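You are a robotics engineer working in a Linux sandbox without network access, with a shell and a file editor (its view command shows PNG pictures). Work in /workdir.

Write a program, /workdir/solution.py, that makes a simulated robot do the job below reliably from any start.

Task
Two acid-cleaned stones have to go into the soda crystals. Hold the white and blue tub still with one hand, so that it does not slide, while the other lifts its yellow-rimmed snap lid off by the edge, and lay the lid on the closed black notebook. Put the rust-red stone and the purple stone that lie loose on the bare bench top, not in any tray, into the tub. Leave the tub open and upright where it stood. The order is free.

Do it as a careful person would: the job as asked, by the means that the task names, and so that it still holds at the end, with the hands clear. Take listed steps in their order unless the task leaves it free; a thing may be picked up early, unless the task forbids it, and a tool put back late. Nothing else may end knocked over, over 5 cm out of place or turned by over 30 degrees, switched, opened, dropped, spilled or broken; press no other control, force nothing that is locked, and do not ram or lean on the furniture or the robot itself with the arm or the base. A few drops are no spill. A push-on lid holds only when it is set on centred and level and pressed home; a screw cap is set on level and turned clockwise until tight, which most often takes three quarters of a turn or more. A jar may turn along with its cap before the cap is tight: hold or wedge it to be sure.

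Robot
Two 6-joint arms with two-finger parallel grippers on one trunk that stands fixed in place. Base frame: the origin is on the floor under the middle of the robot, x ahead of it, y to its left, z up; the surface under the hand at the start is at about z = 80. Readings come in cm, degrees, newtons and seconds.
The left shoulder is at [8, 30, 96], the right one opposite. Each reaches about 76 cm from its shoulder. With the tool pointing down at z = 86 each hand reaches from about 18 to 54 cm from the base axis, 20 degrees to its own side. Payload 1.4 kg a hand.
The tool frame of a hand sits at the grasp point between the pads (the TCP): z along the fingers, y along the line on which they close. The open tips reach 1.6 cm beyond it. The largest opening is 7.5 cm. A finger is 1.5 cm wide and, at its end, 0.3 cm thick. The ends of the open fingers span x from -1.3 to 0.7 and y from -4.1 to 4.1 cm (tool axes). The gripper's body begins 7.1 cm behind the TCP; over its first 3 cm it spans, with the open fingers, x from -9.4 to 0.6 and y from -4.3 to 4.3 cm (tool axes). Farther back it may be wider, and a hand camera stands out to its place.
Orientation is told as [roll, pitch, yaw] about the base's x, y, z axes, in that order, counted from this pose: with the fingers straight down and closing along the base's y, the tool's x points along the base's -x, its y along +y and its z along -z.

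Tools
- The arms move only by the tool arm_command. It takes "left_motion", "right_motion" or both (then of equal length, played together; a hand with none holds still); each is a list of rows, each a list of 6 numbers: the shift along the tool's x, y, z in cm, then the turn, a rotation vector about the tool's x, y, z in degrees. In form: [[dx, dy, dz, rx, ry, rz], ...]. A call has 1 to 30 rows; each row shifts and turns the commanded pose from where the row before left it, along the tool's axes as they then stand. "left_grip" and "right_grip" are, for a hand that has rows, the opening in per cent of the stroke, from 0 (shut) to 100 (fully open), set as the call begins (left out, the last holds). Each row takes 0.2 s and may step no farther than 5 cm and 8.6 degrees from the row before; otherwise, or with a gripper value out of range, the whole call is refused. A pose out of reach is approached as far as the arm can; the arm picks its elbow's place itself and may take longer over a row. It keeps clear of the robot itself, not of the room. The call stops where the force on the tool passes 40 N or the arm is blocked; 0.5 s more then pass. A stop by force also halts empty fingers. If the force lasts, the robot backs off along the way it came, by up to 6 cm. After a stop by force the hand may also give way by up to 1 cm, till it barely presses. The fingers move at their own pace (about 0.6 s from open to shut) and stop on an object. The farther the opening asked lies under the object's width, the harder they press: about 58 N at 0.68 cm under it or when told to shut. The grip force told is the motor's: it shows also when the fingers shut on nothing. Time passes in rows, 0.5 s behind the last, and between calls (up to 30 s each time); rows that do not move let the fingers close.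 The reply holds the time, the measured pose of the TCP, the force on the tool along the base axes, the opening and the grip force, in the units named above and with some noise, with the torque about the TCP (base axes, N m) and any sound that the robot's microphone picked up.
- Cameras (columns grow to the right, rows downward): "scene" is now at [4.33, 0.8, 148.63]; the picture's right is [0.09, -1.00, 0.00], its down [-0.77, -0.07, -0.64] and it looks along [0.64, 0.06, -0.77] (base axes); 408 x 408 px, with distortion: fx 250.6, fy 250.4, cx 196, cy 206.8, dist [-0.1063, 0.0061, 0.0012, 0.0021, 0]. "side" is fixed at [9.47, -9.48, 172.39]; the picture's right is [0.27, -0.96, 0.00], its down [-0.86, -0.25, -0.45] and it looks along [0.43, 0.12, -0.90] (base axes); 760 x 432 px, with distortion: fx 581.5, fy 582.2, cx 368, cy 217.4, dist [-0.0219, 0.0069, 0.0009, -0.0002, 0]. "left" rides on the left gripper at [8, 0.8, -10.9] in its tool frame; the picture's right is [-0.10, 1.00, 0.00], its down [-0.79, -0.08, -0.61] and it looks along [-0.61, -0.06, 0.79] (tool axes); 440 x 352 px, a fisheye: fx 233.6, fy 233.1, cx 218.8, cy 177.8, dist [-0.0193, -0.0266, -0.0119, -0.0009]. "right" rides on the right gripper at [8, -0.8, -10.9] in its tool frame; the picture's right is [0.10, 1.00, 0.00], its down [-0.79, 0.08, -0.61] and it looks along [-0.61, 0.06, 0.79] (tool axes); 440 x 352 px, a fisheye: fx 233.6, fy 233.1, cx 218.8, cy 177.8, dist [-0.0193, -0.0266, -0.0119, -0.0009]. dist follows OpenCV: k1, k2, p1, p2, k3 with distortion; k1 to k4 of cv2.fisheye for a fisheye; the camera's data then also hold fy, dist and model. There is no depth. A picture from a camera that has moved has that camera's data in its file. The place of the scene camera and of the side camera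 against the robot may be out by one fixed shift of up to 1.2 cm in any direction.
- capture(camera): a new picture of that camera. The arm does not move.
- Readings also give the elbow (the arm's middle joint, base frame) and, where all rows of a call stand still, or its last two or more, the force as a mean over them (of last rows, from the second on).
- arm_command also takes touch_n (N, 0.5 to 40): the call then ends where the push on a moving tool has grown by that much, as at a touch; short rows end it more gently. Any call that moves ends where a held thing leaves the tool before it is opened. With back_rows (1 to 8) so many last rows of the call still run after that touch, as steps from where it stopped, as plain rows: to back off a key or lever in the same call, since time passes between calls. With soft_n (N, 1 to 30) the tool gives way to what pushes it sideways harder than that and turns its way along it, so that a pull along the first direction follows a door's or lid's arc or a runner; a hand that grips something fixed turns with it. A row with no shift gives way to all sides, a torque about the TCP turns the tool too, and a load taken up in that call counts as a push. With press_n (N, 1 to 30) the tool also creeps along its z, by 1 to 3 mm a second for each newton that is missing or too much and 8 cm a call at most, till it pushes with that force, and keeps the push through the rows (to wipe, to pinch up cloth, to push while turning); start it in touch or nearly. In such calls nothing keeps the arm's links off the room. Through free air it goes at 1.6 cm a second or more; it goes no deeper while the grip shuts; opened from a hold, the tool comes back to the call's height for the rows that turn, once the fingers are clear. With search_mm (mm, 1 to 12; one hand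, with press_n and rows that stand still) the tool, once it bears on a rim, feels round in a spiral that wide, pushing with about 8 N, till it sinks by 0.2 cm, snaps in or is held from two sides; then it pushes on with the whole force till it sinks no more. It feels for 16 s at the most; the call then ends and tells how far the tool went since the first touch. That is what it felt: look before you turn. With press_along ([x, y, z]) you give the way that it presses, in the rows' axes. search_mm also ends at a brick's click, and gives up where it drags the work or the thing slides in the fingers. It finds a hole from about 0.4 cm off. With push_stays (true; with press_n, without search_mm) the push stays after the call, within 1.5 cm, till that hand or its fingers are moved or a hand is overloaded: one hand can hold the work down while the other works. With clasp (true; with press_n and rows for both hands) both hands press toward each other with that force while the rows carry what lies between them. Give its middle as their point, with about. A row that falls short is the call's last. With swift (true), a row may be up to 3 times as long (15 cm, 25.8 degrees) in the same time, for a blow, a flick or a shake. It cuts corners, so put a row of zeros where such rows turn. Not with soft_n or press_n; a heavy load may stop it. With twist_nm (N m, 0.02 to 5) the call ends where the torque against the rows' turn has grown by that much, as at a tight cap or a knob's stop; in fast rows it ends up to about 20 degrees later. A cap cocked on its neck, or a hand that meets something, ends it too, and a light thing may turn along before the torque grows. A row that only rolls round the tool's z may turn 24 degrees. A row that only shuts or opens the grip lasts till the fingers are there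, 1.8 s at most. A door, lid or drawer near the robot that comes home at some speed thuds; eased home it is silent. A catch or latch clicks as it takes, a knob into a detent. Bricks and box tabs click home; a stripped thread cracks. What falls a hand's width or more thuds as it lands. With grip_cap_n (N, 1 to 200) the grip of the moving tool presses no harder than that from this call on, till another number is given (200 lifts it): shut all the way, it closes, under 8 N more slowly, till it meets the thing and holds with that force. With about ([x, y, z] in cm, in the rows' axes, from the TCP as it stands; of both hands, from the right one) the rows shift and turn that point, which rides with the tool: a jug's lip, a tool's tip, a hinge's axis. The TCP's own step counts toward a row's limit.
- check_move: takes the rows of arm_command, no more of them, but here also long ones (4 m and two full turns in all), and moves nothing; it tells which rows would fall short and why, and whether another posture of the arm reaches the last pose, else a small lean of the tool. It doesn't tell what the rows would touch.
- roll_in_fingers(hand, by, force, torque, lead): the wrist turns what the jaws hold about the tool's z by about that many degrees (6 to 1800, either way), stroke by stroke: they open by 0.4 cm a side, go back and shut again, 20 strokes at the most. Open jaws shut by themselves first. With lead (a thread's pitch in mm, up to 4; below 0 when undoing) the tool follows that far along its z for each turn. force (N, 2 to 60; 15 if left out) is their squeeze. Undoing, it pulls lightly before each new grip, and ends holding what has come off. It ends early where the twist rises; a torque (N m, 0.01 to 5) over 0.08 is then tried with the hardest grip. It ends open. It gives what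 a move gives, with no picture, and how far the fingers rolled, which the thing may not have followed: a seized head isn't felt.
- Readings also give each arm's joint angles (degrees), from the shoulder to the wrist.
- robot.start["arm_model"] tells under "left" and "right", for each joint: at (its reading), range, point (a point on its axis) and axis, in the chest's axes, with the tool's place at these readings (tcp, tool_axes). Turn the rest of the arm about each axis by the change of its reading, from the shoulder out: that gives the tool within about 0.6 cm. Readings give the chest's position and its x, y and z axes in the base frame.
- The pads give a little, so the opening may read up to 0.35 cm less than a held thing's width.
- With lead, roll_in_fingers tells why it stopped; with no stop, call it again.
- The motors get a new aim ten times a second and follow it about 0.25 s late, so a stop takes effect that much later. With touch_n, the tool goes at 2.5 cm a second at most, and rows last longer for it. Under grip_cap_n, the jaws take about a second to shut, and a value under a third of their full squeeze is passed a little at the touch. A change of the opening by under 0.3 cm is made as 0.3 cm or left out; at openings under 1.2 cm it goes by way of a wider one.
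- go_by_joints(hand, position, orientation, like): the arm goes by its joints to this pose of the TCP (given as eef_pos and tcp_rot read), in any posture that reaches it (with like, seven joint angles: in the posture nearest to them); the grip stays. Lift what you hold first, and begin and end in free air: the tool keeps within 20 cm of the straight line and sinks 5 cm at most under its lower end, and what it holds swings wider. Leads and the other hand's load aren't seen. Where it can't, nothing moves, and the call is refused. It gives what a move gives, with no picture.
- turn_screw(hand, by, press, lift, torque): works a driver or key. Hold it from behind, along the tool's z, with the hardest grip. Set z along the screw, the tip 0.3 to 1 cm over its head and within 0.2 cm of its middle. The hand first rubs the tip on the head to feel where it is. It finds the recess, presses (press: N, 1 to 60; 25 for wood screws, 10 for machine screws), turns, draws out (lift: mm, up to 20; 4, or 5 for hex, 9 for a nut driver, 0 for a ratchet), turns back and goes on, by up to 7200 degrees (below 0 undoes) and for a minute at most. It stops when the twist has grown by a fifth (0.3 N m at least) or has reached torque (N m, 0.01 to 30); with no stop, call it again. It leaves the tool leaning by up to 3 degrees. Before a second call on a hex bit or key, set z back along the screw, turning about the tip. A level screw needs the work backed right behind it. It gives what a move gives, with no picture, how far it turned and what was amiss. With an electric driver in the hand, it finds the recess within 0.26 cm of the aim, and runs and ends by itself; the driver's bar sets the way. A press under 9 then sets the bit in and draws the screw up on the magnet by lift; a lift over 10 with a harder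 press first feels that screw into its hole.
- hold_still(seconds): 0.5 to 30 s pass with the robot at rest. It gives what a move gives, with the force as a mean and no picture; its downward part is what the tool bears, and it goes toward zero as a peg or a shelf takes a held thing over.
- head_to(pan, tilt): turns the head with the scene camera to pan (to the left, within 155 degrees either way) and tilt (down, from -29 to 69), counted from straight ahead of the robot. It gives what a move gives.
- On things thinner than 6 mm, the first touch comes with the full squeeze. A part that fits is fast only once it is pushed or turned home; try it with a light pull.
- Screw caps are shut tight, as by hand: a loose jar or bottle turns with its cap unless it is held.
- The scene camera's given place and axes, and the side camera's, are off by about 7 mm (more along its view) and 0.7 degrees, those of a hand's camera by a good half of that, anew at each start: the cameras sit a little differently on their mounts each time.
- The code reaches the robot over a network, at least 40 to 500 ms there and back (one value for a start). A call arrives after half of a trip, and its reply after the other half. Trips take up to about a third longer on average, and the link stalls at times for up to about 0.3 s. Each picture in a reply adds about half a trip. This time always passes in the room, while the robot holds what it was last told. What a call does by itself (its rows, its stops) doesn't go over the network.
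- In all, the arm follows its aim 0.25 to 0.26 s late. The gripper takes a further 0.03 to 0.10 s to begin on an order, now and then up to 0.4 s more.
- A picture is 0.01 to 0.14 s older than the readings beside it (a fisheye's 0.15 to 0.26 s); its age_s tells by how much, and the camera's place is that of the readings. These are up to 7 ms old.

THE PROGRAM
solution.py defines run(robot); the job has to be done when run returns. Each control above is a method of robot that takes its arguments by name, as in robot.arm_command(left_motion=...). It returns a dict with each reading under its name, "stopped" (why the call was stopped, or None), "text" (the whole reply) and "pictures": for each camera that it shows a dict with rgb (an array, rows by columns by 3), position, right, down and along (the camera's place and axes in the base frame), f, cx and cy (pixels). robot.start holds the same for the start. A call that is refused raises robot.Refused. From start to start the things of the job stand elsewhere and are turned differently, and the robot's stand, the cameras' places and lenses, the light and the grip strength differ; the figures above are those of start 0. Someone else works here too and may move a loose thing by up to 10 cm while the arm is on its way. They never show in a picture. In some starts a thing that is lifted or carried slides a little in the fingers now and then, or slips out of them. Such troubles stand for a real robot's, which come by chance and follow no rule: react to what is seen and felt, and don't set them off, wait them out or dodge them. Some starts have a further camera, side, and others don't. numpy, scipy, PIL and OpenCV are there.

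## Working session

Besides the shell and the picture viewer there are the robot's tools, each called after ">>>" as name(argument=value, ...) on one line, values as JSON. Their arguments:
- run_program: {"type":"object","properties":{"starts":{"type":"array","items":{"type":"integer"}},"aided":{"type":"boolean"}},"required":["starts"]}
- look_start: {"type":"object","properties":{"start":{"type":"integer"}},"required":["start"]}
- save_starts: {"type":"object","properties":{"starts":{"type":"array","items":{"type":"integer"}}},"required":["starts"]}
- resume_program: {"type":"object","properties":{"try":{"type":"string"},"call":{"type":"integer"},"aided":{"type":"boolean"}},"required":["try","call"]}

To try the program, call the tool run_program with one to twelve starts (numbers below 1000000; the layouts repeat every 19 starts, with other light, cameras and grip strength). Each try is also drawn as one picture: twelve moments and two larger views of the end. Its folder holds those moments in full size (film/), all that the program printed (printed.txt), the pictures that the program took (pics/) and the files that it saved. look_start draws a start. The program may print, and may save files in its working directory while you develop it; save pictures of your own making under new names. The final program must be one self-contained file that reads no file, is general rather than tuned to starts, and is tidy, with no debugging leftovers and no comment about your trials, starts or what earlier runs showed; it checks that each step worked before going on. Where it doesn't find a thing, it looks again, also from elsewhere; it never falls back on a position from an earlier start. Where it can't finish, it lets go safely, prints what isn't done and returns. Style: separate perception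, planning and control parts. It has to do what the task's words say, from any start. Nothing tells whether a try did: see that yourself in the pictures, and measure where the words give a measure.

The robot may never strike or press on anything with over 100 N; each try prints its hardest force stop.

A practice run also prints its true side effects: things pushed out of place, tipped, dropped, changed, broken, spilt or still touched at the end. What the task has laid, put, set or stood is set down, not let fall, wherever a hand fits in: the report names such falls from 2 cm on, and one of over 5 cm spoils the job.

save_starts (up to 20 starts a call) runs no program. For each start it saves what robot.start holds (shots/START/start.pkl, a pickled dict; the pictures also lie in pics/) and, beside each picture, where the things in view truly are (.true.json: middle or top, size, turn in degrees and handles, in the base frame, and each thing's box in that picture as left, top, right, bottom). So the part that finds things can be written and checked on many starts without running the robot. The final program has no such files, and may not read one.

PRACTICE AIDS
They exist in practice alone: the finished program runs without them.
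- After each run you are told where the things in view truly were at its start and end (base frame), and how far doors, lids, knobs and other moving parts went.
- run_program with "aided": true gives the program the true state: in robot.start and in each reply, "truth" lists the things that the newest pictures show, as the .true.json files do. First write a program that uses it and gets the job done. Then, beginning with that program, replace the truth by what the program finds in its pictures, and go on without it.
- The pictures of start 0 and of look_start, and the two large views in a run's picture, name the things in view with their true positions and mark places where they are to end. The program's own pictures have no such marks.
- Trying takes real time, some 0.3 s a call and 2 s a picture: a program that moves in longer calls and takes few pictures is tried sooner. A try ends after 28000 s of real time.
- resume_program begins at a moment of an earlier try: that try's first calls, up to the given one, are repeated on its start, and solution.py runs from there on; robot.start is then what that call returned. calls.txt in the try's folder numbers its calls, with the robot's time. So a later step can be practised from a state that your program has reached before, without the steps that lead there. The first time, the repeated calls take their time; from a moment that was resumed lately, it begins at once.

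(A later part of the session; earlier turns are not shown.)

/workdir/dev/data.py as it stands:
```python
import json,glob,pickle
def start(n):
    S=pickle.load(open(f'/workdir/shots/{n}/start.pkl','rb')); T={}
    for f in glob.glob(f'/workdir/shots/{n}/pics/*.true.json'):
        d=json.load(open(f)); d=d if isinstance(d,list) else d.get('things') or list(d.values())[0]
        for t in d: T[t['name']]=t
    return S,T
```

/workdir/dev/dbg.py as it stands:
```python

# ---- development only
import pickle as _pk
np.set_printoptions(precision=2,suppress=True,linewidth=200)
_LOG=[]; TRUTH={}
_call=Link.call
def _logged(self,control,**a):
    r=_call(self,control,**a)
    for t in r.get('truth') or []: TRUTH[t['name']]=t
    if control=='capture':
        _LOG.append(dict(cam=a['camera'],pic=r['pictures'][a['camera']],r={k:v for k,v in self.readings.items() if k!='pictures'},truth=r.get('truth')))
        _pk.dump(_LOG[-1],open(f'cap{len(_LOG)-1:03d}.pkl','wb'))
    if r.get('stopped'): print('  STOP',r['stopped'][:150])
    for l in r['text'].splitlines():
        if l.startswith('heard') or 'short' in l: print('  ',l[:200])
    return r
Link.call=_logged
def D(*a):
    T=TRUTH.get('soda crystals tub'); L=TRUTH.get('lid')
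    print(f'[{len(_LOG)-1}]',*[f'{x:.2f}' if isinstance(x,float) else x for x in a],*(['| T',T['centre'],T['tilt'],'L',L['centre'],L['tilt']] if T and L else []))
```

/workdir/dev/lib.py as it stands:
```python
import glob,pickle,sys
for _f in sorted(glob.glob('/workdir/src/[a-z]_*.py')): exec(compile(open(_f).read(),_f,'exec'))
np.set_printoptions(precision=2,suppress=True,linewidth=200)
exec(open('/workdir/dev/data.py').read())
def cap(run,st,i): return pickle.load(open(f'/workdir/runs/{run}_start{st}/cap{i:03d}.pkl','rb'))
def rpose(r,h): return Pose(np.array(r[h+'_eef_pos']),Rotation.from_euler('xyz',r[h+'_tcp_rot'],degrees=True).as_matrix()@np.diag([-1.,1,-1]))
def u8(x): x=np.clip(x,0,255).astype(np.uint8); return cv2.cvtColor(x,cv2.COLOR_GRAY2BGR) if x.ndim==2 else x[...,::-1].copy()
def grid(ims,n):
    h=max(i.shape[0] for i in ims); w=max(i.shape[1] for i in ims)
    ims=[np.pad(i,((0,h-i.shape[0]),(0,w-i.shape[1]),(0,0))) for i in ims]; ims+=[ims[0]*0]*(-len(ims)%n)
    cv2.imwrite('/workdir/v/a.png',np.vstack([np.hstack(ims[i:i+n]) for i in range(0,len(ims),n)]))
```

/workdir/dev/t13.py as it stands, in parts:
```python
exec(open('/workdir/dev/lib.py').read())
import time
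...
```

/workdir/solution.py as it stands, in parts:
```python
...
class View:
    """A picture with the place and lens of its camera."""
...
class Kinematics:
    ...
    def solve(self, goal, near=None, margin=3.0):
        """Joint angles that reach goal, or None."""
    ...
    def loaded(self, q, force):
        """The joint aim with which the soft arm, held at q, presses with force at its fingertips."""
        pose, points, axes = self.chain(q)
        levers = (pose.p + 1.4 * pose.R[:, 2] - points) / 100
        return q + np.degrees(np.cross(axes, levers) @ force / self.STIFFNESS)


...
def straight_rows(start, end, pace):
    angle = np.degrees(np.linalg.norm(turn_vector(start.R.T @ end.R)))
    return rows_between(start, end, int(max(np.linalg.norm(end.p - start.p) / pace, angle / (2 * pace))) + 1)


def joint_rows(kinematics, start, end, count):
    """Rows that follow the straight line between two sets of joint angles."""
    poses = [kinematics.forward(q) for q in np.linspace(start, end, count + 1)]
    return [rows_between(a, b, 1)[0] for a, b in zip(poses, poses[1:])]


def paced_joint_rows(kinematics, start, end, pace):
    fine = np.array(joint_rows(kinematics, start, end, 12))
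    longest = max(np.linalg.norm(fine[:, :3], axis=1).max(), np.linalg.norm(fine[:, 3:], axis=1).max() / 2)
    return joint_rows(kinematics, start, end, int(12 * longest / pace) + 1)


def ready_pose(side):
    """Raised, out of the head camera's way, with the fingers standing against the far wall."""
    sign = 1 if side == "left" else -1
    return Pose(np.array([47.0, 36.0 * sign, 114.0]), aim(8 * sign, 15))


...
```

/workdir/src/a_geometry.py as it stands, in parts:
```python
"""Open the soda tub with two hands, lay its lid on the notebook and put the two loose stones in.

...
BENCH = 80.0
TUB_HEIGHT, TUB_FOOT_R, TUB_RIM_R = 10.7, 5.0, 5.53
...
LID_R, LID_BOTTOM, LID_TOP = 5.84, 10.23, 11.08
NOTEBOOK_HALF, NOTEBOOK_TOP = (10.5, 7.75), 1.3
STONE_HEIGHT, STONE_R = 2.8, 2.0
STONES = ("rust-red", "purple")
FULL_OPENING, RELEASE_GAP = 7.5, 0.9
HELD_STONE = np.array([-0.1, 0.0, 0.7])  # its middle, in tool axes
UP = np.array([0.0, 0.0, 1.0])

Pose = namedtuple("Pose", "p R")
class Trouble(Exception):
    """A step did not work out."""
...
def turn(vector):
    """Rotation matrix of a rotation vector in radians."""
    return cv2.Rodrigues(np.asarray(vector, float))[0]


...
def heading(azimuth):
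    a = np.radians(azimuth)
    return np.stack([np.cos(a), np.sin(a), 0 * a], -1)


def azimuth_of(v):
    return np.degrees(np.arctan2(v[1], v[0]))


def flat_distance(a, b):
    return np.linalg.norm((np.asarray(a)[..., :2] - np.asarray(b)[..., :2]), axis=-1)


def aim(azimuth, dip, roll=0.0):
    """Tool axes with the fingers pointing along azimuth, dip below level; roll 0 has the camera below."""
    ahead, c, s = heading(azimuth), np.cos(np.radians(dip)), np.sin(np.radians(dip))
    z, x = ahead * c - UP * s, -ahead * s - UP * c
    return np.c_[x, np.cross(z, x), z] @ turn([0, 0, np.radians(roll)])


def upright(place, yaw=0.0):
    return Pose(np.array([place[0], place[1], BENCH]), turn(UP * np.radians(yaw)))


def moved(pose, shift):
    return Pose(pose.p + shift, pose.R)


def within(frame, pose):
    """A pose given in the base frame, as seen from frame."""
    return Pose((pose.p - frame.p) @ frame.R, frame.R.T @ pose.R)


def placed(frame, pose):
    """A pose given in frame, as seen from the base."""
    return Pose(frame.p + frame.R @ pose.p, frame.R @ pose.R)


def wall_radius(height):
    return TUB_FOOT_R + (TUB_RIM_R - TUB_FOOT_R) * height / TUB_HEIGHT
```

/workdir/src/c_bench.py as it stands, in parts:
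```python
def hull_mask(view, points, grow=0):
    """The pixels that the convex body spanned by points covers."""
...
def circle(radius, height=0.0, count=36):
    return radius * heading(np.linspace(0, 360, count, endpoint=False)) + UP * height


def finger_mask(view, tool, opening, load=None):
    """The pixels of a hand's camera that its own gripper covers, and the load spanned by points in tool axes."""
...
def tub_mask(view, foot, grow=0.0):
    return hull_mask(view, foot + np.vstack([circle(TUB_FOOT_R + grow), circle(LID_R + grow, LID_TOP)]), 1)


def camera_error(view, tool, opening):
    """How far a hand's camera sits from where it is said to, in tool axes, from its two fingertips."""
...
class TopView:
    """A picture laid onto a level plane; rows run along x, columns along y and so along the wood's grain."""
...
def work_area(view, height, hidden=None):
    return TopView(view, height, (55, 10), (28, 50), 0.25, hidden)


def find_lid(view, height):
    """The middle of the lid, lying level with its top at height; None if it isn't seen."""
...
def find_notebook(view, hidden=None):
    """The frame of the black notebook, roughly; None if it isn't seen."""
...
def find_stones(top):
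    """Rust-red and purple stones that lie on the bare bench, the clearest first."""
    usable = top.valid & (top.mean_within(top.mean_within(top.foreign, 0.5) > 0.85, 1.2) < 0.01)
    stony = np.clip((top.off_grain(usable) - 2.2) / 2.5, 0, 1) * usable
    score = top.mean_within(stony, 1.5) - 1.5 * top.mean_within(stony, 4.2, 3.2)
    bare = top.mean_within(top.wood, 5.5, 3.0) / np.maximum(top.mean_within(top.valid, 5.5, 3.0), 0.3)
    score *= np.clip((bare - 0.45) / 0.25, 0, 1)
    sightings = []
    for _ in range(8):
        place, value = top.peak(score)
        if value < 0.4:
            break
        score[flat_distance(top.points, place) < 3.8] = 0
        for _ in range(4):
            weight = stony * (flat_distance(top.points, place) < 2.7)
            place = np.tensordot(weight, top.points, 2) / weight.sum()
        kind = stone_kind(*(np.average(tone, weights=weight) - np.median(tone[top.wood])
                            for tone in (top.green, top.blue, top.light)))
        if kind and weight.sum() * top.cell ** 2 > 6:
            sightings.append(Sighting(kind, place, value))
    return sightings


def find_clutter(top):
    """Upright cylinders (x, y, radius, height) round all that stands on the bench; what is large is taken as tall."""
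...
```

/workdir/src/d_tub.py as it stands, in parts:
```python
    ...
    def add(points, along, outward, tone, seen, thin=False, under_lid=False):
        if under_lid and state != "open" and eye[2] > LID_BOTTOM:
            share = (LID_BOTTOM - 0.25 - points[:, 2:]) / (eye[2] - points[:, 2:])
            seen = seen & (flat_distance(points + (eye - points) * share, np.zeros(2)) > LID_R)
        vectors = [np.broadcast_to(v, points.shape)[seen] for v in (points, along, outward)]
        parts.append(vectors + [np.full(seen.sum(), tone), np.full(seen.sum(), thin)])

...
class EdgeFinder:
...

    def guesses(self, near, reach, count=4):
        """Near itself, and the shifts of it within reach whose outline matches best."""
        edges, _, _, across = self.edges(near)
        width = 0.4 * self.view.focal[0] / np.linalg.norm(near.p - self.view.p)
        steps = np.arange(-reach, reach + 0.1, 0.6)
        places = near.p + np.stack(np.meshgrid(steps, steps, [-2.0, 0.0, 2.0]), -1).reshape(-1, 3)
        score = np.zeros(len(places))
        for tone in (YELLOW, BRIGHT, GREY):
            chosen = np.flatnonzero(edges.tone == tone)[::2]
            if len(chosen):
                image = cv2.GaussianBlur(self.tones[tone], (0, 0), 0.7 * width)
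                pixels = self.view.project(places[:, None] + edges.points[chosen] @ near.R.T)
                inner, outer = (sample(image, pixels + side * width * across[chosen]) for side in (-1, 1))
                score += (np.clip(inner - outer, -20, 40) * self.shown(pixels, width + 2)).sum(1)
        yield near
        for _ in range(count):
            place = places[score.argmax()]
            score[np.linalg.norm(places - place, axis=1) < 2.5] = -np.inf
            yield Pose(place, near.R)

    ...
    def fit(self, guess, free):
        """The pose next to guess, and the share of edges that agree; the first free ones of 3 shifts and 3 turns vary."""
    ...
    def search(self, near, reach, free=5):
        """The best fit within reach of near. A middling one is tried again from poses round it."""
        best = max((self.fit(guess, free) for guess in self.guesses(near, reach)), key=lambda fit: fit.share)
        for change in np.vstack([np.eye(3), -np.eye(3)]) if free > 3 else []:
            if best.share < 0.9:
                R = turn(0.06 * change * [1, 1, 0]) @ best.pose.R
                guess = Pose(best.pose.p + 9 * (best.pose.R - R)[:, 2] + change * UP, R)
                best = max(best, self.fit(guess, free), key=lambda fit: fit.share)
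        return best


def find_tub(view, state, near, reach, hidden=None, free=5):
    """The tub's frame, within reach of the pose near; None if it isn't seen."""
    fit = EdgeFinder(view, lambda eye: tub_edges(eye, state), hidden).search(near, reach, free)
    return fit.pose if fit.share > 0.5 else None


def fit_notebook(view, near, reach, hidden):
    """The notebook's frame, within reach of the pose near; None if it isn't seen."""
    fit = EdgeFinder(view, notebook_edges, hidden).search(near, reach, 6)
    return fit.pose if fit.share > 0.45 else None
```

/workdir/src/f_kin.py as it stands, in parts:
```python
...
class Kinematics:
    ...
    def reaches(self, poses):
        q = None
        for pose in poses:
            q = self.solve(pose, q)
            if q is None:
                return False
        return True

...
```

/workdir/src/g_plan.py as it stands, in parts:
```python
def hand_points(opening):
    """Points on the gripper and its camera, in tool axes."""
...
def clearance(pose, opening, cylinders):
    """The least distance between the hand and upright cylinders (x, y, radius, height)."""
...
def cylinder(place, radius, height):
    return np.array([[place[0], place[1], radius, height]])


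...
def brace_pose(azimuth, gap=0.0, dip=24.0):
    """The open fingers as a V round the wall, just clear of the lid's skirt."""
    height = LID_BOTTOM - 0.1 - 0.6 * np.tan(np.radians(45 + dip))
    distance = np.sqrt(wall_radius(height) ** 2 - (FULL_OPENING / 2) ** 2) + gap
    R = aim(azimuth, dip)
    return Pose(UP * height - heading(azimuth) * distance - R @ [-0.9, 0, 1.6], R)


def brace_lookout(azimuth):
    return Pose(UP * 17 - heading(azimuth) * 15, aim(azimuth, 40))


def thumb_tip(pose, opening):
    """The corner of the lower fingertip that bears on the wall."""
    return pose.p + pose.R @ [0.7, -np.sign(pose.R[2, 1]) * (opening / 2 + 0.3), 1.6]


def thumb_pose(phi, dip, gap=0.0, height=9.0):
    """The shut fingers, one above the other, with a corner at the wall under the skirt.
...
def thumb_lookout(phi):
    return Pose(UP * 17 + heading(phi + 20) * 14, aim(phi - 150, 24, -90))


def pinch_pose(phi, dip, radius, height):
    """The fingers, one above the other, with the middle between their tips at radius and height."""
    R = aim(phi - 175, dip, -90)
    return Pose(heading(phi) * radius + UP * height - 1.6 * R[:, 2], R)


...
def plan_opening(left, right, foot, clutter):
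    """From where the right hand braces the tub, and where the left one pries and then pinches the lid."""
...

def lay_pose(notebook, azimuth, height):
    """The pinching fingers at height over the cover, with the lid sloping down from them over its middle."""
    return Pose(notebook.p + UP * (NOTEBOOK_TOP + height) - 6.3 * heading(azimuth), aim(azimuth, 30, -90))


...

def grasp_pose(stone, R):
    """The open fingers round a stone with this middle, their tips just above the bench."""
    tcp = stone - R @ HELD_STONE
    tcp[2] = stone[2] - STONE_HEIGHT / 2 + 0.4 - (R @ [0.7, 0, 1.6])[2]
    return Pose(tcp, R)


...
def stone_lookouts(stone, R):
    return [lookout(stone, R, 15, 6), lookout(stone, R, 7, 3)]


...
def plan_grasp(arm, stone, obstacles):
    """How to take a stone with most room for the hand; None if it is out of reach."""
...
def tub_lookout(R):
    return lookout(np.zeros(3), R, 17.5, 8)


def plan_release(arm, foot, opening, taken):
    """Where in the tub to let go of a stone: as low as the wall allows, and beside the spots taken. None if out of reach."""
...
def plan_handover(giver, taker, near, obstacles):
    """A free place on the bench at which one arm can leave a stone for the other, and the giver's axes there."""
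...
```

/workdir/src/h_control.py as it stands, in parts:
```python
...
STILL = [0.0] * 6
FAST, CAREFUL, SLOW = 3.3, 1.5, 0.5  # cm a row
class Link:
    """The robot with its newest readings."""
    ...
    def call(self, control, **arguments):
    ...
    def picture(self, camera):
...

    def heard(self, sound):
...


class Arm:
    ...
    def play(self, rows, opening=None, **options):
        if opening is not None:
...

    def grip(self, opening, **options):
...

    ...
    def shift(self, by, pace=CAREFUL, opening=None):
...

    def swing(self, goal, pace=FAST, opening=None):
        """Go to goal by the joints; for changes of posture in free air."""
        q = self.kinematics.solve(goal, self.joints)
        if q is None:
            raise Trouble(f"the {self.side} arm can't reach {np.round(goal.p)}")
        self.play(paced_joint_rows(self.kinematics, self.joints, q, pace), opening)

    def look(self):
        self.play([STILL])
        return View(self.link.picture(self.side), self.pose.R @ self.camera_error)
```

```bash
cd /workdir && python3 - <<'E'
s=open('src/g_plan.py').read()
a=s.index('def lay_pose'); b=s.index('def grasp_pose')
s=s[:a]+'''def lay_pose(azimuth, height):
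    """In the notebook's levelled frame: the TCP at height over the cover, the lid sloping down from it over the middle."""
    return Pose(UP * (NOTEBOOK_TOP + height) - LID_AHEAD * np.cos(np.radians(30)) * heading(azimuth), aim(azimuth, 30, -90))


def plan_lay(left, notebook, clutter):
    for azimuth in (-45, -30, -60, -15, 0):
        poses = [moved(lay_pose(azimuth, height), notebook.p) for height in (2, 8, 18)]
        if left.reaches(poses) and clearance(poses[0], 2.4, clutter) > 1.0:
            return azimuth
    raise Trouble("the notebook lies out of the left hand's reach")


'''+s[b:]
open('src/g_plan.py','w').write(s)
s=open('src/a_geometry.py').read()
s=s.replace("UP = np.array","LID_AHEAD = 7.0  # from the TCP to the middle of the held lid\nUP = np.array",1)
s=s.replace('''def moved(pose''','''def levelled(pose):
    """The frame with the same origin and z axis, but not turned about it."""
    return Pose(pose.p, turn(np.cross(UP, pose.R[:, 2])))


def moved(pose''')
open('src/a_geometry.py','w').write(s)
s=open('src/d_tub.py').read()
s=s.replace("def guesses(self, near, reach, count=4):","def guesses(self, near, reach, heights):").replace("[-2.0, 0.0, 2.0]","heights").replace("for _ in range(count):","for _ in range(4):")
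s=s.replace("best = max((self.fit(guess, free) for guess in self.guesses(near, reach)), key=lambda fit: fit.share)","guesses = self.guesses(near, reach, [-2.0, 0.0, 2.0] if free > 2 else [0.0])\n        best = max((self.fit(guess, free) for guess in guesses), key=lambda fit: fit.share)")
s=s.replace("    return fit.pose if fit.share > 0.5","    #D LAST['share']=fit.share\n    return fit.pose if fit.share > 0.5").replace("    return fit.pose if fit.share > 0.45","    #D LAST['share']=fit.share\n    return fit.pose if fit.share > 0.45")
s+='''

Scene = namedtuple("Scene", "view foot notebook stones clutter")


def read_scene(view, state, last_foot):
    """All that the head camera tells about the bench; the notebook is None if it isn't seen."""
    near = find_lid(view, BENCH + LID_TOP) if state != "open" else last_foot
    tub = None if near is None else find_tub(view, state, upright(near), 12 if state == "open" else 1.2, free=2)
    if tub is None:
        raise Trouble("the tub isn't seen")
    hidden = tub_mask(view, tub.p, 0.2)
    notebook = find_notebook(view, hidden)
    if notebook is not None:
        corners = np.array(list(product((-1, 1), (-1, 1), (0, 1)))) * np.r_[np.add(NOTEBOOK_HALF, 1), 2.5]
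        hidden = hidden | hull_mask(view, notebook.p + corners @ notebook.R.T)
    top = work_area(view, BENCH + STONE_HEIGHT / 2, hidden)
    return Scene(view, tub.p, notebook, find_stones(top), find_clutter(top))
'''
open('src/d_tub.py','w').write(s)

s=open('src/h_control.py').read()
a=s.index('    def swing')
s=s[:a]+'''    def swing(self, goal, pace=FAST, opening=None):
        """Go to goal by the joints; for changes of posture in free air."""
        q = self.kinematics.solve(goal, self.joints)
        if q is None:
            raise Trouble(f"the {self.side} arm can't reach {np.round(goal.p)}")
        #D low=[(P.p+hand_points(7.5)@P.R.T)[:,2].min() for P in map(self.kinematics.forward,np.linspace(self.joints,q,15))]
        #D if min(low)<min(low[0],low[-1])-1 and min(low)<95: D('SWING SAGS',np.array([low[0],min(low),low[-1]]))
        self.play(paced_joint_rows(self.kinematics, self.joints, q, pace), opening)

    def touch_down(self, most):
        """Lower the hand until it meets something; whether it did."""
        rows = straight_rows(self.pose, moved(self.pose, -most * UP), 0.35)
        return bool(self.link.call("arm_command", **{f"{self.side}_motion": rows}, touch_n=7)["stopped"])

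    def withdraw(self):
        """Draw the fingers back out of whatever they are at, and rise."""
        pose = self.pose
        if pose.p[2] < BENCH + 16:
            self.shift(-4 * pose.R[:, 2])
            rise = max(BENCH + 17 - self.pose.p[2], 0)
            self.shift(rise * (UP - 0.2 * heading(azimuth_of(pose.R[:, 2]))), FAST)

    def retire(self):
        if np.linalg.norm(self.pose.p - ready_pose(self.side).p) > 5:
            self.withdraw()
            self.swing(ready_pose(self.side))

    def look(self, load=None):
        """A picture from the hand at rest, and the part of it that the hand and its load cover."""
        self.play([STILL])
        view = View(self.link.picture(self.side), self.pose.R @ self.camera_error)
        return view, finger_mask(view, self.pose, self.opening, load)

    def calibrate(self):
        error = camera_error(self.look()[0], self.pose, self.opening)
        #D D('camera error',self.side,error)
        if error is not None:
            self.camera_error = self.camera_error + error

    def see_tub(self, state, near, reach=2.4, load=None):
        """The tub's frame as this arm's readings place it."""
        view, hidden = self.look(load)
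        tub = find_tub(view, state, near, reach, hidden)
        #D D(self.side,state,LAST['share'],*([] if tub is None else ['foot',tub.p,'tilt',np.degrees(tub.R[:2,2]),'tcp',within(tub,self.pose).p]))
        if tub is None:
            raise Trouble(f"the {self.side} hand doesn't see the tub where it stood")
        return levelled(tub)

    def servo(self, state, tub, goal, within_cm, opening=None, load=None):
        """Bring the hand to a pose in the tub's frame, looking after each move; the tub's frame as last seen."""
        for _ in range(4):
            self.line(placed(tub, goal), opening=opening)
            tub = self.see_tub(state, tub, load=load)
            if np.linalg.norm(within(tub, self.pose).p - goal.p) < within_cm:
                break
        return tub


class Clamp:
    """The two soft arms pressing the tub between them, from where they stand."""

    def __init__(self, left, right, toward_left, brace_azimuth):
        self.link, self.arms = left.link, (left, right)
        self.rest = self.aims = [left.joints, right.joints]
        self.pushes = (-toward_left, toward_left - 0.1 * UP)
        self.lines = (1.5 * left.pose.R[:, 2], 5.7 * heading(brace_azimuth))

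    def press(self, force):
        aims = [arm.kinematics.loaded(q, force * push, line)
                for arm, q, push, line in zip(self.arms, self.rest, self.pushes, self.lines)]
        motions = {f"{arm.side}_motion": joint_rows(arm.kinematics, old, new, 4) + [STILL] * 2
                   for arm, old, new in zip(self.arms, self.aims, aims)}
        self.aims = aims
        stopped = self.link.call("arm_command", **motions)["stopped"]
        if stopped:
            raise Trouble(f"pressing the tub {stopped}")
'''
open('src/h_control.py','w').write(s)
E
cat > src/j_job.py <<'E'


STONE_LOAD = list(product((-3, 3), (-2.5, 2.5), (-1.5, 3)))
LID_LOAD = [(x, y, z + LID_AHEAD) for x, z, _ in circle(LID_R + 1, count=12) for y in (-1, 1)]


class Job:
    def __init__(self, robot):
        self.link = Link(robot)
        self.left, self.right = self.arms = Arm(self.link, "left"), Arm(self.link, "right")
        self.scene_error = np.zeros(3)
        self.state, self.foot = "shut", None
        self.spots = {}

    def prepare(self):
        for arm in self.arms:
            arm.shift(9 * UP)
            arm.swing(ready_pose(arm.side), opening=FULL_OPENING)
            arm.calibrate()
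        self.link.call("head_to", pan=5, tilt=52)

    def survey(self):
        for arm in self.arms:
            arm.retire()
        scene = read_scene(View(self.link.picture("scene"), self.scene_error), self.state, self.foot)
        #D D('scene',LAST['share'],'foot',scene.foot,'nb',scene.notebook and scene.notebook.p,*[f'{s.kind} {s.place[:2]} {s.score:.2f}' for s in scene.stones])
        self.foot = scene.foot
        return scene

    # ---- the lid

    def brace(self, plan):
        """Set the right hand's open fingers round the tub."""
        self.right.swing(moved(brace_lookout(plan.brace), self.foot), opening=FULL_OPENING)
        tub = self.right.see_tub(self.state, upright(self.foot), 5)
        for gap, tolerance in ((4.0, 1.5), (1.2, 0.5), (0.1, 0.3)):
            tub = self.right.servo(self.state, tub, brace_pose(plan.brace, gap), tolerance)
        return tub

    def pry(self, plan, tub, force):
        """Clamp the tub between the hands and spread the left fingers under the skirt, till the lid pops."""
        left = self.left
        for gap, tolerance in ((3.0, 1.5), (1.0, 0.3), (0.05, 0.3)):
            tub = left.servo("shut", tub, thumb_pose(plan.thumb, plan.thumb_dip, gap), tolerance, opening=0.15)
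        clamp = Clamp(left, self.right, tub.R @ heading(plan.thumb), plan.brace)
        try:
            for share in (0.25, 0.6, 1.0):
                clamp.press(share * force)
            #D tub=left.see_tub('shut',tub); THUMB(self,tub)
            opening, upward = 0.06, np.sign(left.pose.R[2, 1])
            for wider in (0.5, 0.9, 1.25, 1.6, 1.95, 2.3):
                left.play([[0.0, float(upward * (wider - opening) / 4), 0.0, 0.0, 0.0, 0.0]] * 2 + [STILL] * 3, wider)
                opening = wider
                if self.link.heard("pop"):
                    self.state = "ajar"
                    break
                #D if wider>1: tub=left.see_tub('shut',tub); THUMB(self,tub)
            #D D('pried',self.state,force,opening)
        finally:
            clamp.press(5.0)
            clamp.press(-1.0)
        left.shift(2 * heading(plan.thumb))
        return left.see_tub(self.state, tub)

    def lift_lid(self, plan, tub):
        """Pinch the loosened lid by its edge and lift it off."""
        left = self.left
        for radius, tolerance in ((7.2, 0.4), (5.55, 0.3)):
            tub = left.servo("ajar", tub, pinch_pose(plan.pinch, plan.pinch_dip, radius, 11.1), tolerance, opening=2.6)
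        left.shift(-0.4 * heading(plan.pinch), SLOW)
        left.grip(0.0)
        #D D('pinched',left.opening)
        left.shift(3.5 * UP, SLOW)
        left.shift(2.5 * UP + 3 * heading(plan.pinch), SLOW)
        #D self.link.picture('left'); D('lifted',left.opening)
        if left.opening < 0.5:
            raise Trouble("the lid slipped out of the fingers")
        self.state = "open"

    def lay_lid(self, scene, offset):
        left = self.left
        azimuth = plan_lay(left.kinematics, scene.notebook, scene.clutter)
        notebook = moved(scene.notebook, offset)
        left.swing(moved(lay_pose(azimuth, 18), notebook.p), CAREFUL)
        for height in (13, 9):
            left.line(placed(levelled(notebook), lay_pose(azimuth, height)))
            view, hidden = left.look(LID_LOAD)
            seen = fit_notebook(view, notebook, 4, hidden)
            #D D('notebook',LAST['share'],*([] if seen is None else [seen.p,np.degrees(seen.R[:2,2])]),left.opening)
            notebook = notebook if seen is None else seen
        left.line(placed(levelled(notebook), lay_pose(azimuth, 5.8)), SLOW)
        left.grip(2.2)
        left.line(placed(levelled(notebook), lay_pose(azimuth, 2.3)), SLOW)
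        #D self.link.picture('left'); D('low')
        left.shift(-3.5 * heading(azimuth), SLOW)

    def open_tub(self, scene):
        plan = plan_opening(self.left.kinematics, self.right.kinematics, scene.foot, scene.clutter)
        #D D(plan)
        by_right = self.brace(plan)
        self.left.swing(moved(thumb_lookout(plan.thumb), self.foot), opening=0.15)
        tub = self.left.see_tub(self.state, upright(self.foot), 5)
        for force in (15, 22, 28):
            if self.state == "shut":
                tub = self.pry(plan, tub, force)
        if self.state == "shut":
            raise Trouble("the lid doesn't come loose")
        self.lift_lid(plan, tub)
        self.lay_lid(scene, (tub.p - scene.foot) * [1, 1, 0])
        self.scene_error = self.scene_error + ((tub.p + by_right.p) / 2 - scene.foot) * [1, 1, 0]

    # ---- the stones

    def see_stone(self, arm, kind, near, reach):
        view, hidden = arm.look()
        seen = [s for s in find_stones(TopView(view, near[2], near, (12, 15), 0.15, hidden))
                if s.kind == kind and flat_distance(s.place, near) < reach]
        #D D(arm.side,kind,'near',near,*[f'{s.place[:2]} {s.score:.2f}' for s in seen])
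        if not seen:
            raise Trouble(f"the {kind} stone isn't where it was seen")
        return view, seen[0].place

    def pick(self, arm, stone, grasp):
        place = stone.place
        arm.swing(stone_lookouts(place, grasp.R)[0], opening=grasp.opening)
        view, place = self.see_stone(arm, stone.kind, place, 5.5)
        arm.line(stone_lookouts(place, grasp.R)[1])
        view, place = self.see_stone(arm, stone.kind, place, 3.0)
        arm.line(moved(grasp_pose(place, grasp.R), 2.2 * UP))
        touched = arm.touch_down(5.5)
        bench = (arm.pose.p + arm.pose.R @ [0.7, 0, 1.6])[2]
        #D D('touch',touched,bench)
        place = view.p + (place - view.p) * (bench + STONE_HEIGHT / 2 - view.p[2]) / (place[2] - view.p[2])
        arm.shift(0.8 * UP, SLOW)
        arm.line(grasp_pose(place, grasp.R), SLOW)
        #D self.link.picture(arm.side); D('at stone',arm.pose.p-grasp_pose(place, grasp.R).p)
        arm.grip(0.0)
        held = arm.opening
        arm.shift(3 * UP, SLOW)
        #D self.link.picture(arm.side); D('held',held,arm.opening)
        if arm.opening < 2.0:
            raise Trouble(f"the {stone.kind} stone wasn't caught")
        for pose in stone_lookouts(place, grasp.R)[::-1]:
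            arm.line(pose)

    def put_in(self, arm, kind):
        release = plan_release(arm.kinematics, self.foot, arm.opening, list(self.spots.values()))
        #D D('release',release.merit,release.spot,AD(release.pose.R))
        arm.swing(moved(tub_lookout(release.pose.R), self.foot), 2.2)
        tub = arm.see_tub("open", upright(self.foot), 5, STONE_LOAD)
        above = moved(release.pose, 6 * UP)
        tub = arm.servo("open", tub, above, 0.4, load=STONE_LOAD)
        arm.line(placed(tub, release.pose), SLOW)
        #D tub=arm.see_tub('open',tub,load=STONE_LOAD); D('in',within(tub,arm.pose).p-release.pose.p,arm.opening)
        if arm.opening < 2.0:
            raise Trouble(f"the {kind} stone slipped out of the fingers")
        arm.grip(arm.opening + RELEASE_GAP + 0.2)
        arm.line(placed(tub, above), SLOW)
        self.spots[kind] = release.spot

    def put_down(self, arm, place, R):
        arm.swing(stone_lookouts(place, R)[0], 2.2)
        arm.line(moved(grasp_pose(place, R), 2.5 * UP))
        arm.touch_down(6.0)
        arm.grip(FULL_OPENING)

    def move_stone(self, scene):
        stones = [next((s for s in scene.stones if s.kind == kind), None) for kind in STONES if kind not in self.spots]
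        stones = [s for s in stones if s]
        if not stones:
            raise Trouble("no stone is seen")
        options = []
        for stone, arm in product(stones, self.arms):
            obstacles = np.vstack([scene.clutter[flat_distance(scene.clutter, stone.place) > 3.2], cylinder(scene.foot, TUB_RIM_R, TUB_HEIGHT)]
                                  + [cylinder(other.place, 2.4, 3.0) for other in stones if other is not stone])
            grasp = plan_grasp(arm.kinematics, stone.place, obstacles)
            release = grasp and plan_release(arm.kinematics, scene.foot, 3.8, list(self.spots.values()))
            if grasp:
                options.append((grasp.merit + (release.merit if release else -5), stone, arm, grasp, release, obstacles))
        if not options:
            raise Trouble("the stones lie out of reach")
        _, stone, arm, grasp, release, obstacles = max(options, key=lambda option: option[0])
        #D D('pick',stone.kind,arm.side,AD(grasp.R),grasp.opening,grasp.merit,'direct' if release else 'relay')
        if release:
            self.pick(arm, stone, grasp)
            self.put_in(arm, stone.kind)
        else:
            other = self.left if arm is self.right else self.right
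            place, R = plan_handover(arm.kinematics, other.kinematics, stone.place, obstacles)
            self.pick(arm, stone, grasp)
            self.put_down(arm, place, R)


def run(robot):
    job = Job(robot)
    job.prepare()
    job.open_tub(job.survey())
    for _ in range(4):
        scene = job.survey()
        if len(job.spots) == 2:
            break
        try:
            job.move_stone(scene)
        except Trouble as trouble:
            print("Trouble:", trouble)
E
cat >> dev/dbg.py <<'E'
LAST={}
def AD(R): return f'az{azimuth_of(R[:,2]):.0f}/dip{np.degrees(-np.arcsin(R[2,2])):.0f}'
def THUMB(job,tub):
    P=within(tub,job.left.pose); t=thumb_tip(P,job.left.opening); up=np.sign(P.R[2,1])*P.R[:,1]; r=job.link.readings
    D(f'  thumb w{job.left.opening} phi{azimuth_of(t):.0f} gap{np.hypot(*t[:2])-wall_radius(t[2]):.2f} h{t[2]:.2f} lean{np.degrees(np.arcsin(up@heading(azimuth_of(t)))):.1f}',np.round(r['left_ft_force']),np.round(r['right_ft_force']))
E
python3 - <<'E'
s=open('/workdir/dev/dbg.py').read()
a=s.index('def D('); b=s.index('LAST={}')
s=s[:a]+'''_out=open('dbg.txt','w'); _old={}
def D(*a):
    t=''
    for k,n in (('T','soda crystals tub'),('L','lid'),('J','field-found jasper'),('F','field-found fluorite'),('N','notebook')):
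        if n in TRUTH:
            v=(TRUTH[n]['centre'],TRUTH[n].get('tilt'))
            if _old.get(k)!=v: t+=f' {k}{v[0]}/{v[1]}'.replace(', ',' '); _old[k]=v
    print(f'[{len(_LOG)-1}]',*[f'{x:.2f}' if isinstance(x,float) else ' '.join(str(x).split()) for x in a],'|'+t if t else '',file=_out,flush=True)
'''+s[b:]
s=s.replace("print('  STOP'","D('  STOP'").replace("print('  ',l[:200])","D('  ',l[:200])").replace("r['stopped'][:150]","r['stopped'][:90]")
open('/workdir/dev/dbg.py','w').write(s)
E
cat > dev/build.sh <<'E'
#!/bin/bash
# build.sh [extra file]: dev build with logging;  build.sh final: the program alone
cd /workdir
if [ "$1" = final ]; then cat src/[a-z]_*.py | grep -v '^ *#D ' > solution.py
else cat src/[a-z]_*.py dev/dbg.py $1 | sed 's/^\( *\)#D /\1/' > solution.py; fi
python3 -m py_compile solution.py
E
dev/build.sh && python3 -m pyflakes solution.py 2>/dev/null | head
```

```text
(no output)
```

>>> run_program(starts=[0], aided=true)

```text
start 0: the program ran to its end; ended at 295 s after 187 calls; force stops 0; side effects: soda tub was pushed out of place; picture: runs/033_start0/film.png
truly, at the start (base frame, cm): soda crystals tub middle [44.2, 16.5, 85.4], turned 25.0 degrees; field-found jasper middle [51.2, 4.4, 81.4], turned -169.0 degrees; field-found fluorite middle [54.9, -4.7, 81.4], turned 132.0 degrees; lid middle [44.2, 16.5, 90.6], turned 25.0 degrees; notebook middle [47.0, 40.0, 80.6], turned -90.0 degrees; microfibre cloth middle [48.1, -50.1, 80.3], its own corners [[31.5, -33.1, 80.3], [31.3, -65.5, 80.4], [63.6, -66.3, 80.3], [63.8, -34.0, 80.5]], 100% lying open; nail brush middle [66.0, -36.0, 81.7], turned -80.0 degrees; green stilbite note middle [66.2, 33.4, 80.8], its own corners [[64.0, 36.4, 80.8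], [63.9, 30.6, 80.8], [69.1, 31.7, 80.8], [68.8, 35.5, 80.8]], 100% lying open; peach stilbite on basalt middle [66.8, 33.2, 82.0], turned -90.0 degrees; green bismuth note middle [67.4, 27.0, 80.8], its own corners [[65.1, 29.3, 80.9], [64.6, 25.1, 80.8], [69.8, 24.3, 80.8], [69.6, 29.8, 80.8]], 100% lying open; bismuth crystal middle [67.2, 25.6, 81.6], turned -90.0 degrees; red agate geode middle [66.5, 40.5, 81.9], turned -90.0 degrees; big amethyst cluster middle [66.2, 17.7, 82.9], turned -90.0 degrees; alabaster slab middle [70.9, 27.0, 81.4], turned -90.0 degrees; long dark amethyst middle [70.5, 20.9, 82.4], turned -90.0 degrees; blue agate slice middle [71.4, 36.5, 81.1], turned -90.0 degrees
truly, at the end (base frame, cm): soda crystals tub middle [50.2, 15.8, 85.4], turned 14.0 degrees; field-found jasper middle [50.9, 14.4, 82.2], turned -2.0 degrees; field-found fluorite middle [52.0, 17.5, 82.9], turned -64.0 degrees; big amethyst cluster middle [66.2, 17.7, 82.9], turned -90.0 degrees; pale amethyst middle [70.9, 15.9, 82.9], turned -90.0 degrees; bismuth crystal middle [67.2, 25.6, 81.6], turned -90.0 degrees; long dark amethyst middle [70.5, 20.9, 82.4], turned -90.0 degrees; green bismuth note middle [67.4, 27.0, 80.8], its own corners [[65.1, 29.3, 80.9], [64.6, 25.1, 80.8], [69.8, 24.3, 80.8], [69.6, 29.8, 80.8]], 100% lying open; small dark amethyst middle [73.3, 15.1, 81.8], turned -90.0 degrees; alabaster slab middle [70.9, 27.0, 81.4], turned -90.0 degrees; lid middle [46.6, 39.2, 81.8], turned 50.0 degrees; peach stilbite on basalt middle [66.8, 33.2, 82.0], turned -90.0 degrees; green stilbite note middle [66.2, 33.4, 80.8], its own corners [[64.0, 36.4, 80.8], [63.9, 30.6, 80.8], [69.1, 31.7, 80.8], [68.8, 35.5, 80.8]], 100% lying open; porcelain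 streak plate middle [69.0, -2.0, 80.3], turned -90.0 degrees; notebook middle [47.0, 40.0, 80.6], turned -90.0 degrees; green magnesite note middle [72.3, 28.1, 80.8], its own corners [[69.3, 30.3, 80.9], [70.0, 25.6, 80.8], [74.0, 24.8, 80.8], [74.9, 30.7, 80.8]], 100% lying open
Trouble: the purple stone wasn't caught
Trouble: the left arm stopped in row 11 (left hand): the held thing left the tool; the commanded pose is now the measured one
Trouble: the purple stone wasn't caught
Trouble: the left arm stopped in row 11 (left hand): the held thing left the tool; the commanded pose is now the measured one
```

```bash
cd /workdir && cut -c1-210 runs/033_start0/dbg.txt
```

```text
[0] camera error left [-0.31 -0.13 -0.1 ] | T[44.2 16.5 85.4]/0 L[44.2 16.5 90.6]/0 J[51.2 4.4 81.4]/0 F[54.9 -4.7 81.4]/0 N[47.0 40.0 80.6]/0
[1] camera error right [-0.66 0.28 1.11] 
[2] scene 0.99 foot [45.17 15.75 80. ] nb [47.75 38.75 80. ] purple [55.4 -5.37] 0.98 rust-red [51.37 3.6 ] 0.86 
[2] OpeningPlan(brace=92, thumb=92, thumb_dip=8, pinch=108, pinch_dip=8) 
[3] right shut 0.98 foot [45.05 18.43 81.19] tilt [-3.7 -2.11] tcp [ 2.04 -17.24 16.85] 
[4] right shut 0.92 foot [44.25 18.75 81.77] tilt [-3.48 -2.17] tcp [ 1.23 -9.79 8.23] 
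[5] right shut 0.91 foot [44.17 18.77 81.92] tilt [-3.4 -2.7] tcp [-0.19 -7.09 7.95] 
[6] right shut 0.90 foot [44.21 18.76 81.93] tilt [-3.45 -2.65] tcp [ 0.21 -6.93 8.3 ] 
[7] right shut 0.86 foot [44.17 18.88 81.96] tilt [-3.41 -2.6 ] tcp [ 0.22 -6.1 8.44] | T[44.2 16.6 85.4]/0 L[44.2 16.6 90.6]/0
[8] left shut 1.00 foot [44.73 15.9 79.38] tilt [1.16 0.56] tcp [-4.88 12.53 17.91] 
[9] left shut 0.96 foot [45.32 15.98 79.2 ] tilt [0.74 0.49] tcp [-1.2 10. 9.45] 
[10] left shut 1.00 foot [45.36 16.03 79.18] tilt [0.71 0.36] tcp [-0.87 8.13 9.21] 
[11] left shut 1.00 foot [45.34 16.02 79.18] tilt [0.67 0.35] tcp [-0.49 8.19 8.88] 
[12] left shut 1.00 foot [45.33 16.04 79.15] tilt [0.71 0.29] tcp [-0.24 7.27 9.09] 
[13] left shut 1.00 foot [45.36 15.87 79.3 ] tilt [ 0.14 -0.52] tcp [-0.2 7.18 9.03] | T[44.3 16.6 85.4]/1 L[44.3 16.5 90.7]/1
[13] thumb w0.12 phi91 gap-0.03 h8.85 lean8.4 [-0. 12. 1.] [ 1. -14. 2.] 
[14] left shut 0.98 foot [45.24 15.7 79.23] tilt [0.63 0.22] tcp [0.02 7.27 9.45] | T[44.2 16.5 85.4]/0 L[44.2 16.5 90.6]/0
[14] thumb w1.15 phi91 gap-0.00 h8.79 lean7.6 [ 0. 13. -1.] [ -0. -15. 3.] 
[14]  heard: pop | L[44.2 16.5 90.8]/0
[14] pried ajar 15 1.60 
[15] left ajar 0.96 foot [45.6 16.12 79.19] tilt [0.66 0.31] tcp [-0.06 9.19 9.29] | T[44.4 16.5 85.4]/0 L[44.4 16.5 90.7]/0
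[16] left ajar 0.96 foot [45.33 15.76 79.55] tilt [0.46 0.91] tcp [-2.52 8.75 10.84] 
[17] left ajar 0.95 foot [45.29 15.76 79.57] tilt [0.55 0.92] tcp [-2.5 8.36 11.54] 
[18] left ajar 0.95 foot [45.3 15.75 79.55] tilt [0.64 0.92] tcp [-2.82 8.29 11.51] 
[19] left ajar 1.00 foot [45.37 15.77 79.39] tilt [0.8 0.68] tcp [-2.65 6.76 11.7 ] | L[44.5 16.5 90.7]/0
[20] left ajar 1.00 foot [45.41 15.76 79.37] tilt [0.83 0.61] tcp [-2.54 6.8 11.44] | T[44.5 16.5 85.4]/0
[20] pinched 0.84 | T[44.7 16.3 85.5]/2 L[44.8 16.1 90.9]/2
[21] lifted 0.84 | T[44.7 16.3 85.4]/0 L[43.5 18.4 95.9]/4
[22] notebook 0.84 [47.38 39.28 79.46] [0.42 0.37] 0.84 | L[47.7 39.3 91.8]/25
[23] notebook 0.53 [47.47 39.36 79.56] [ 0.88 -0.64] 0.84 | L[46.7 39.2 86.8]/26
[24] low | L[46.8 39.4 82.1]/4
[25] scene 0.81 foot [45.47 17.35 80. ] nb None purple [55.18 -3.57] 1.00 rust-red [50.92 5.33] 0.84 | L[46.6 39.2 81.8]/0
[25] pick purple right az28/dip68 7.50 5.00 direct 
[26] right purple near [55.18 -3.57 81.4 ] [55.59 -2.89] 0.55 
[27] right purple near [55.59 -2.89 81.4 ] [54.96 -3.28] 0.56 
[27] STOP stopped in row 5 (right hand): the force on the tool changed by as much as was asked; the 
[27] touch True 81.67 
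[28] at stone [-0.26 0.01 -0.73] 
[29] held 0.00 0.00 | F[55.9 -4.7 81.4]/0
[30] scene 0.82 foot [45.47 17.34 80. ] nb None purple [56.14 -3.66] 0.99 rust-red [51.11 5.28] 0.88 
[30] pick rust-red left az31/dip68 7.50 4.14 direct 
[31] left rust-red near [51.11 5.28 81.4 ] [50.16 4.88] 0.98 
[32] left rust-red near [50.16 4.88 81.4 ] [50.32 4.66] 0.96 
[32] STOP stopped in row 12 (left hand): the force on the tool changed by as much as was asked; the 
[32] touch True 80.02 
[33] at stone [ 0.11 -0.07 -0.04] 
[34] held 3.01 2.98 | J[50.8 4.9 83.3]/5
[34] release 3.42 [ 2.4 -0.9 7.4] az-18/dip48 | J[46.3 2.0 95.8]/14
[35] left open 0.91 foot [44.84 16.9 78.79] tilt [ 1.67 -1.72] tcp [-7.84 3.25 19.02] | J[38.9 18.7 98.6]/23
[36] left open 1.00 foot [45.02 16.73 79.29] tilt [ 1.54 -1.25] tcp [ 1.45 -0.3 13.31] | J[48.2 15.4 92.8]/20
[37] left open 0.94 foot [45. 16.73 79.32] tilt [ 1.49 -1.27] tcp [ 2.2 -0.82 14.02] | J[49.0 14.9 93.5]/21
[37] STOP stopped in row 11 (left hand): the held thing left the tool; the commanded pose is now the | T[46.9 15.8 85.4]/0 J[48.2 14.7 82.6]/162
[38] scene 0.85 foot [47.72 16.79 80. ] nb None purple [56.12 -3.64] 0.99 | J[48.2 14.7 82.5]/164
[38] pick purple left az-34/dip52 7.50 4.00 direct 
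[39] left purple near [56.12 -3.64 81.4 ] [55.13 -3.47] 0.98 
[40] left purple near [55.13 -3.47 81.4 ] [55.14 -3.73] 0.98 | J[48.2 14.7 82.5]/165
[40] STOP stopped in row 5 (left hand): the force on the tool changed by as much as was asked; the c | J[48.2 14.7 82.4]/166
[40] touch True 81.37 
[41] at stone [ 0.2 -0.09 0.44] | J[48.2 14.7 82.4]/167
[42] held 0.00 0.00 | J[48.2 14.7 82.3]/168
[43] scene 0.84 foot [47.73 16.8 80. ] nb None purple [56.16 -3.64] 0.99 | J[48.2 14.7 82.3]/169
[43] pick purple left az-34/dip52 7.50 4.00 direct 
[44] left purple near [56.16 -3.64 81.4 ] [55.07 -3.47] 0.98 
[45] left purple near [55.07 -3.47 81.4 ] [55.07 -3.69] 0.99 
[45] STOP stopped in row 13 (left hand): the force on the tool changed by as much as was asked; the | J[48.2 14.7 82.3]/170
[45] touch True 79.58 
[46] at stone [0.09 0.04 0.64] | J[48.2 14.7 82.2]/171
[47] held 2.79 2.79 | F[55.3 -4.7 82.5]/4
[47] release 3.51 [ 2.4 -1.2 7.4] az-18/dip48 | F[51.1 -1.7 94.5]/4
[48] left open 0.92 foot [47.13 16.29 78.82] tilt [ 1.64 -1.65] tcp [-7.67 3.09 18.85] | J[48.2 14.7 82.2]/172 F[41.1 17.9 97.5]/6
[49] left open 0.90 foot [47.26 16.15 79.33] tilt [ 1.45 -1.23] tcp [ 1.53 -0.59 13.47] | F[50.2 14.6 92.1]/5
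[50] left open 0.87 foot [47.27 16.19 79.36] tilt [ 1.36 -1.23] tcp [ 2.1 -1.22 13.95] | J[48.2 14.7 82.1]/172 F[50.8 13.9 92.6]/5
[50] STOP stopped in row 11 (left hand): the held thing left the tool; the commanded pose is now the | T[50.2 15.8 85.4]/0 J[50.9 14.4 82.2]/154 F[52.0 17.5 82.9]/138
```

View /workdir/runs/033_start0/film.png

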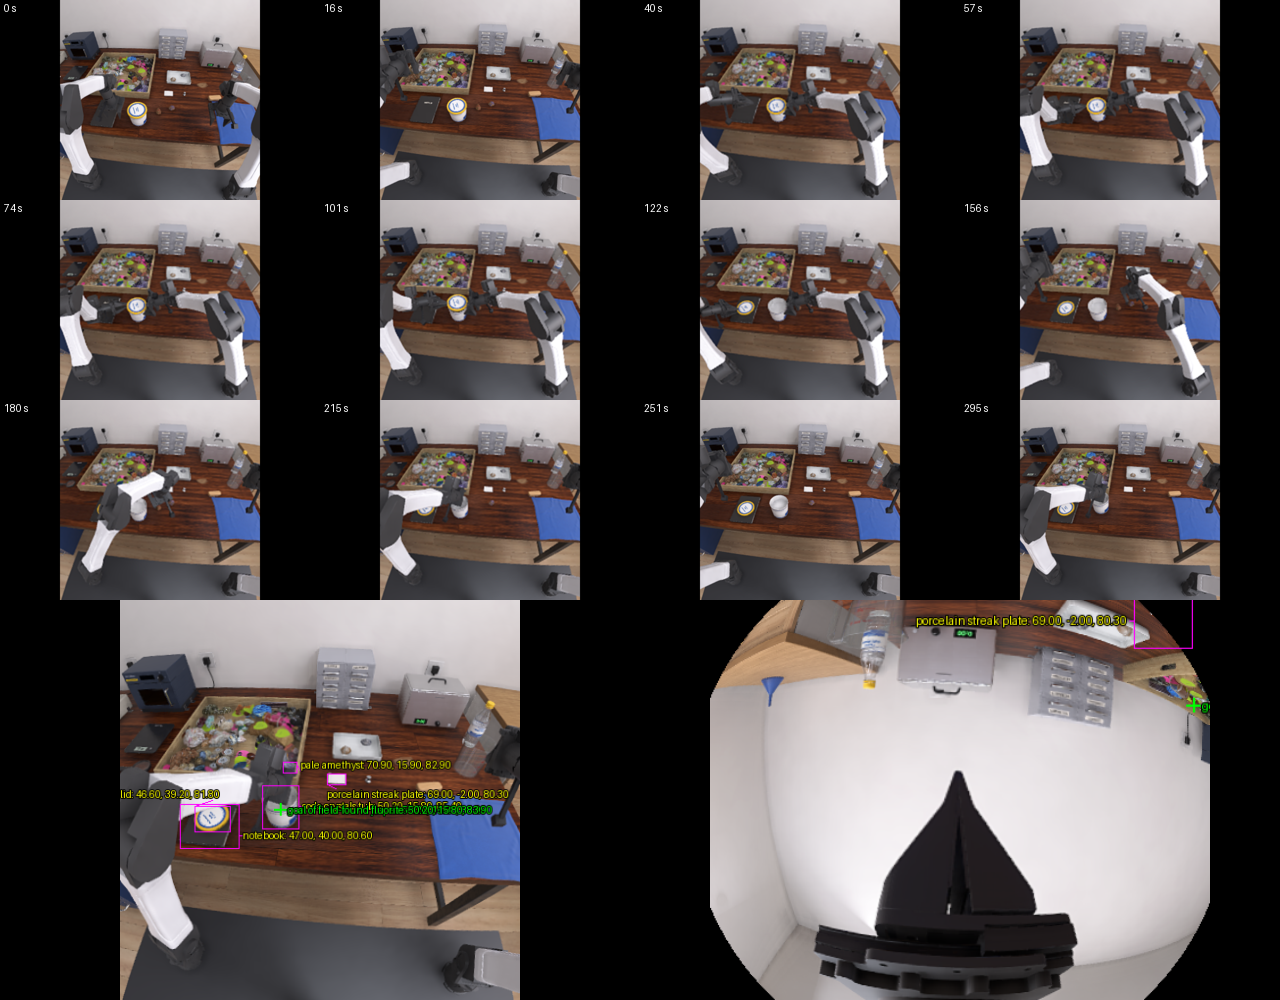

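```bash
cd /workdir && cat > dev/caps.py <<'E'
# caps.py run start cols scale i j k ...
exec(open('/workdir/dev/lib.py').read())
run,st,cols,sc=sys.argv[1],sys.argv[2],int(sys.argv[3]),float(sys.argv[4]); ims=[]
for a in sys.argv[5:]:
    i,*crop=a.split(':'); C=cap(run,st,int(i)); im=u8(np.asarray(C['pic']['rgb']))
    if crop: c=list(map(int,crop[0].split(','))); im=im[c[1]:c[3],c[0]:c[2]]; im=cv2.resize(im,None,fx=440/im.shape[1],fy=440/im.shape[1],interpolation=cv2.INTER_CUBIC)
    im=cv2.resize(im,None,fx=sc,fy=sc,interpolation=cv2.INTER_CUBIC if sc>1 else cv2.INTER_AREA); cv2.putText(im,f"{i} {C['cam']}",(4,14),0,.5,(0,255,0),1); ims.append(im)
grid(ims,cols)
E
python3 dev/caps.py 033 0 4 1 27 28 32 33 34 35 36 38:120,150,260,262 41 46 48 49
```

```text
(no output)
```

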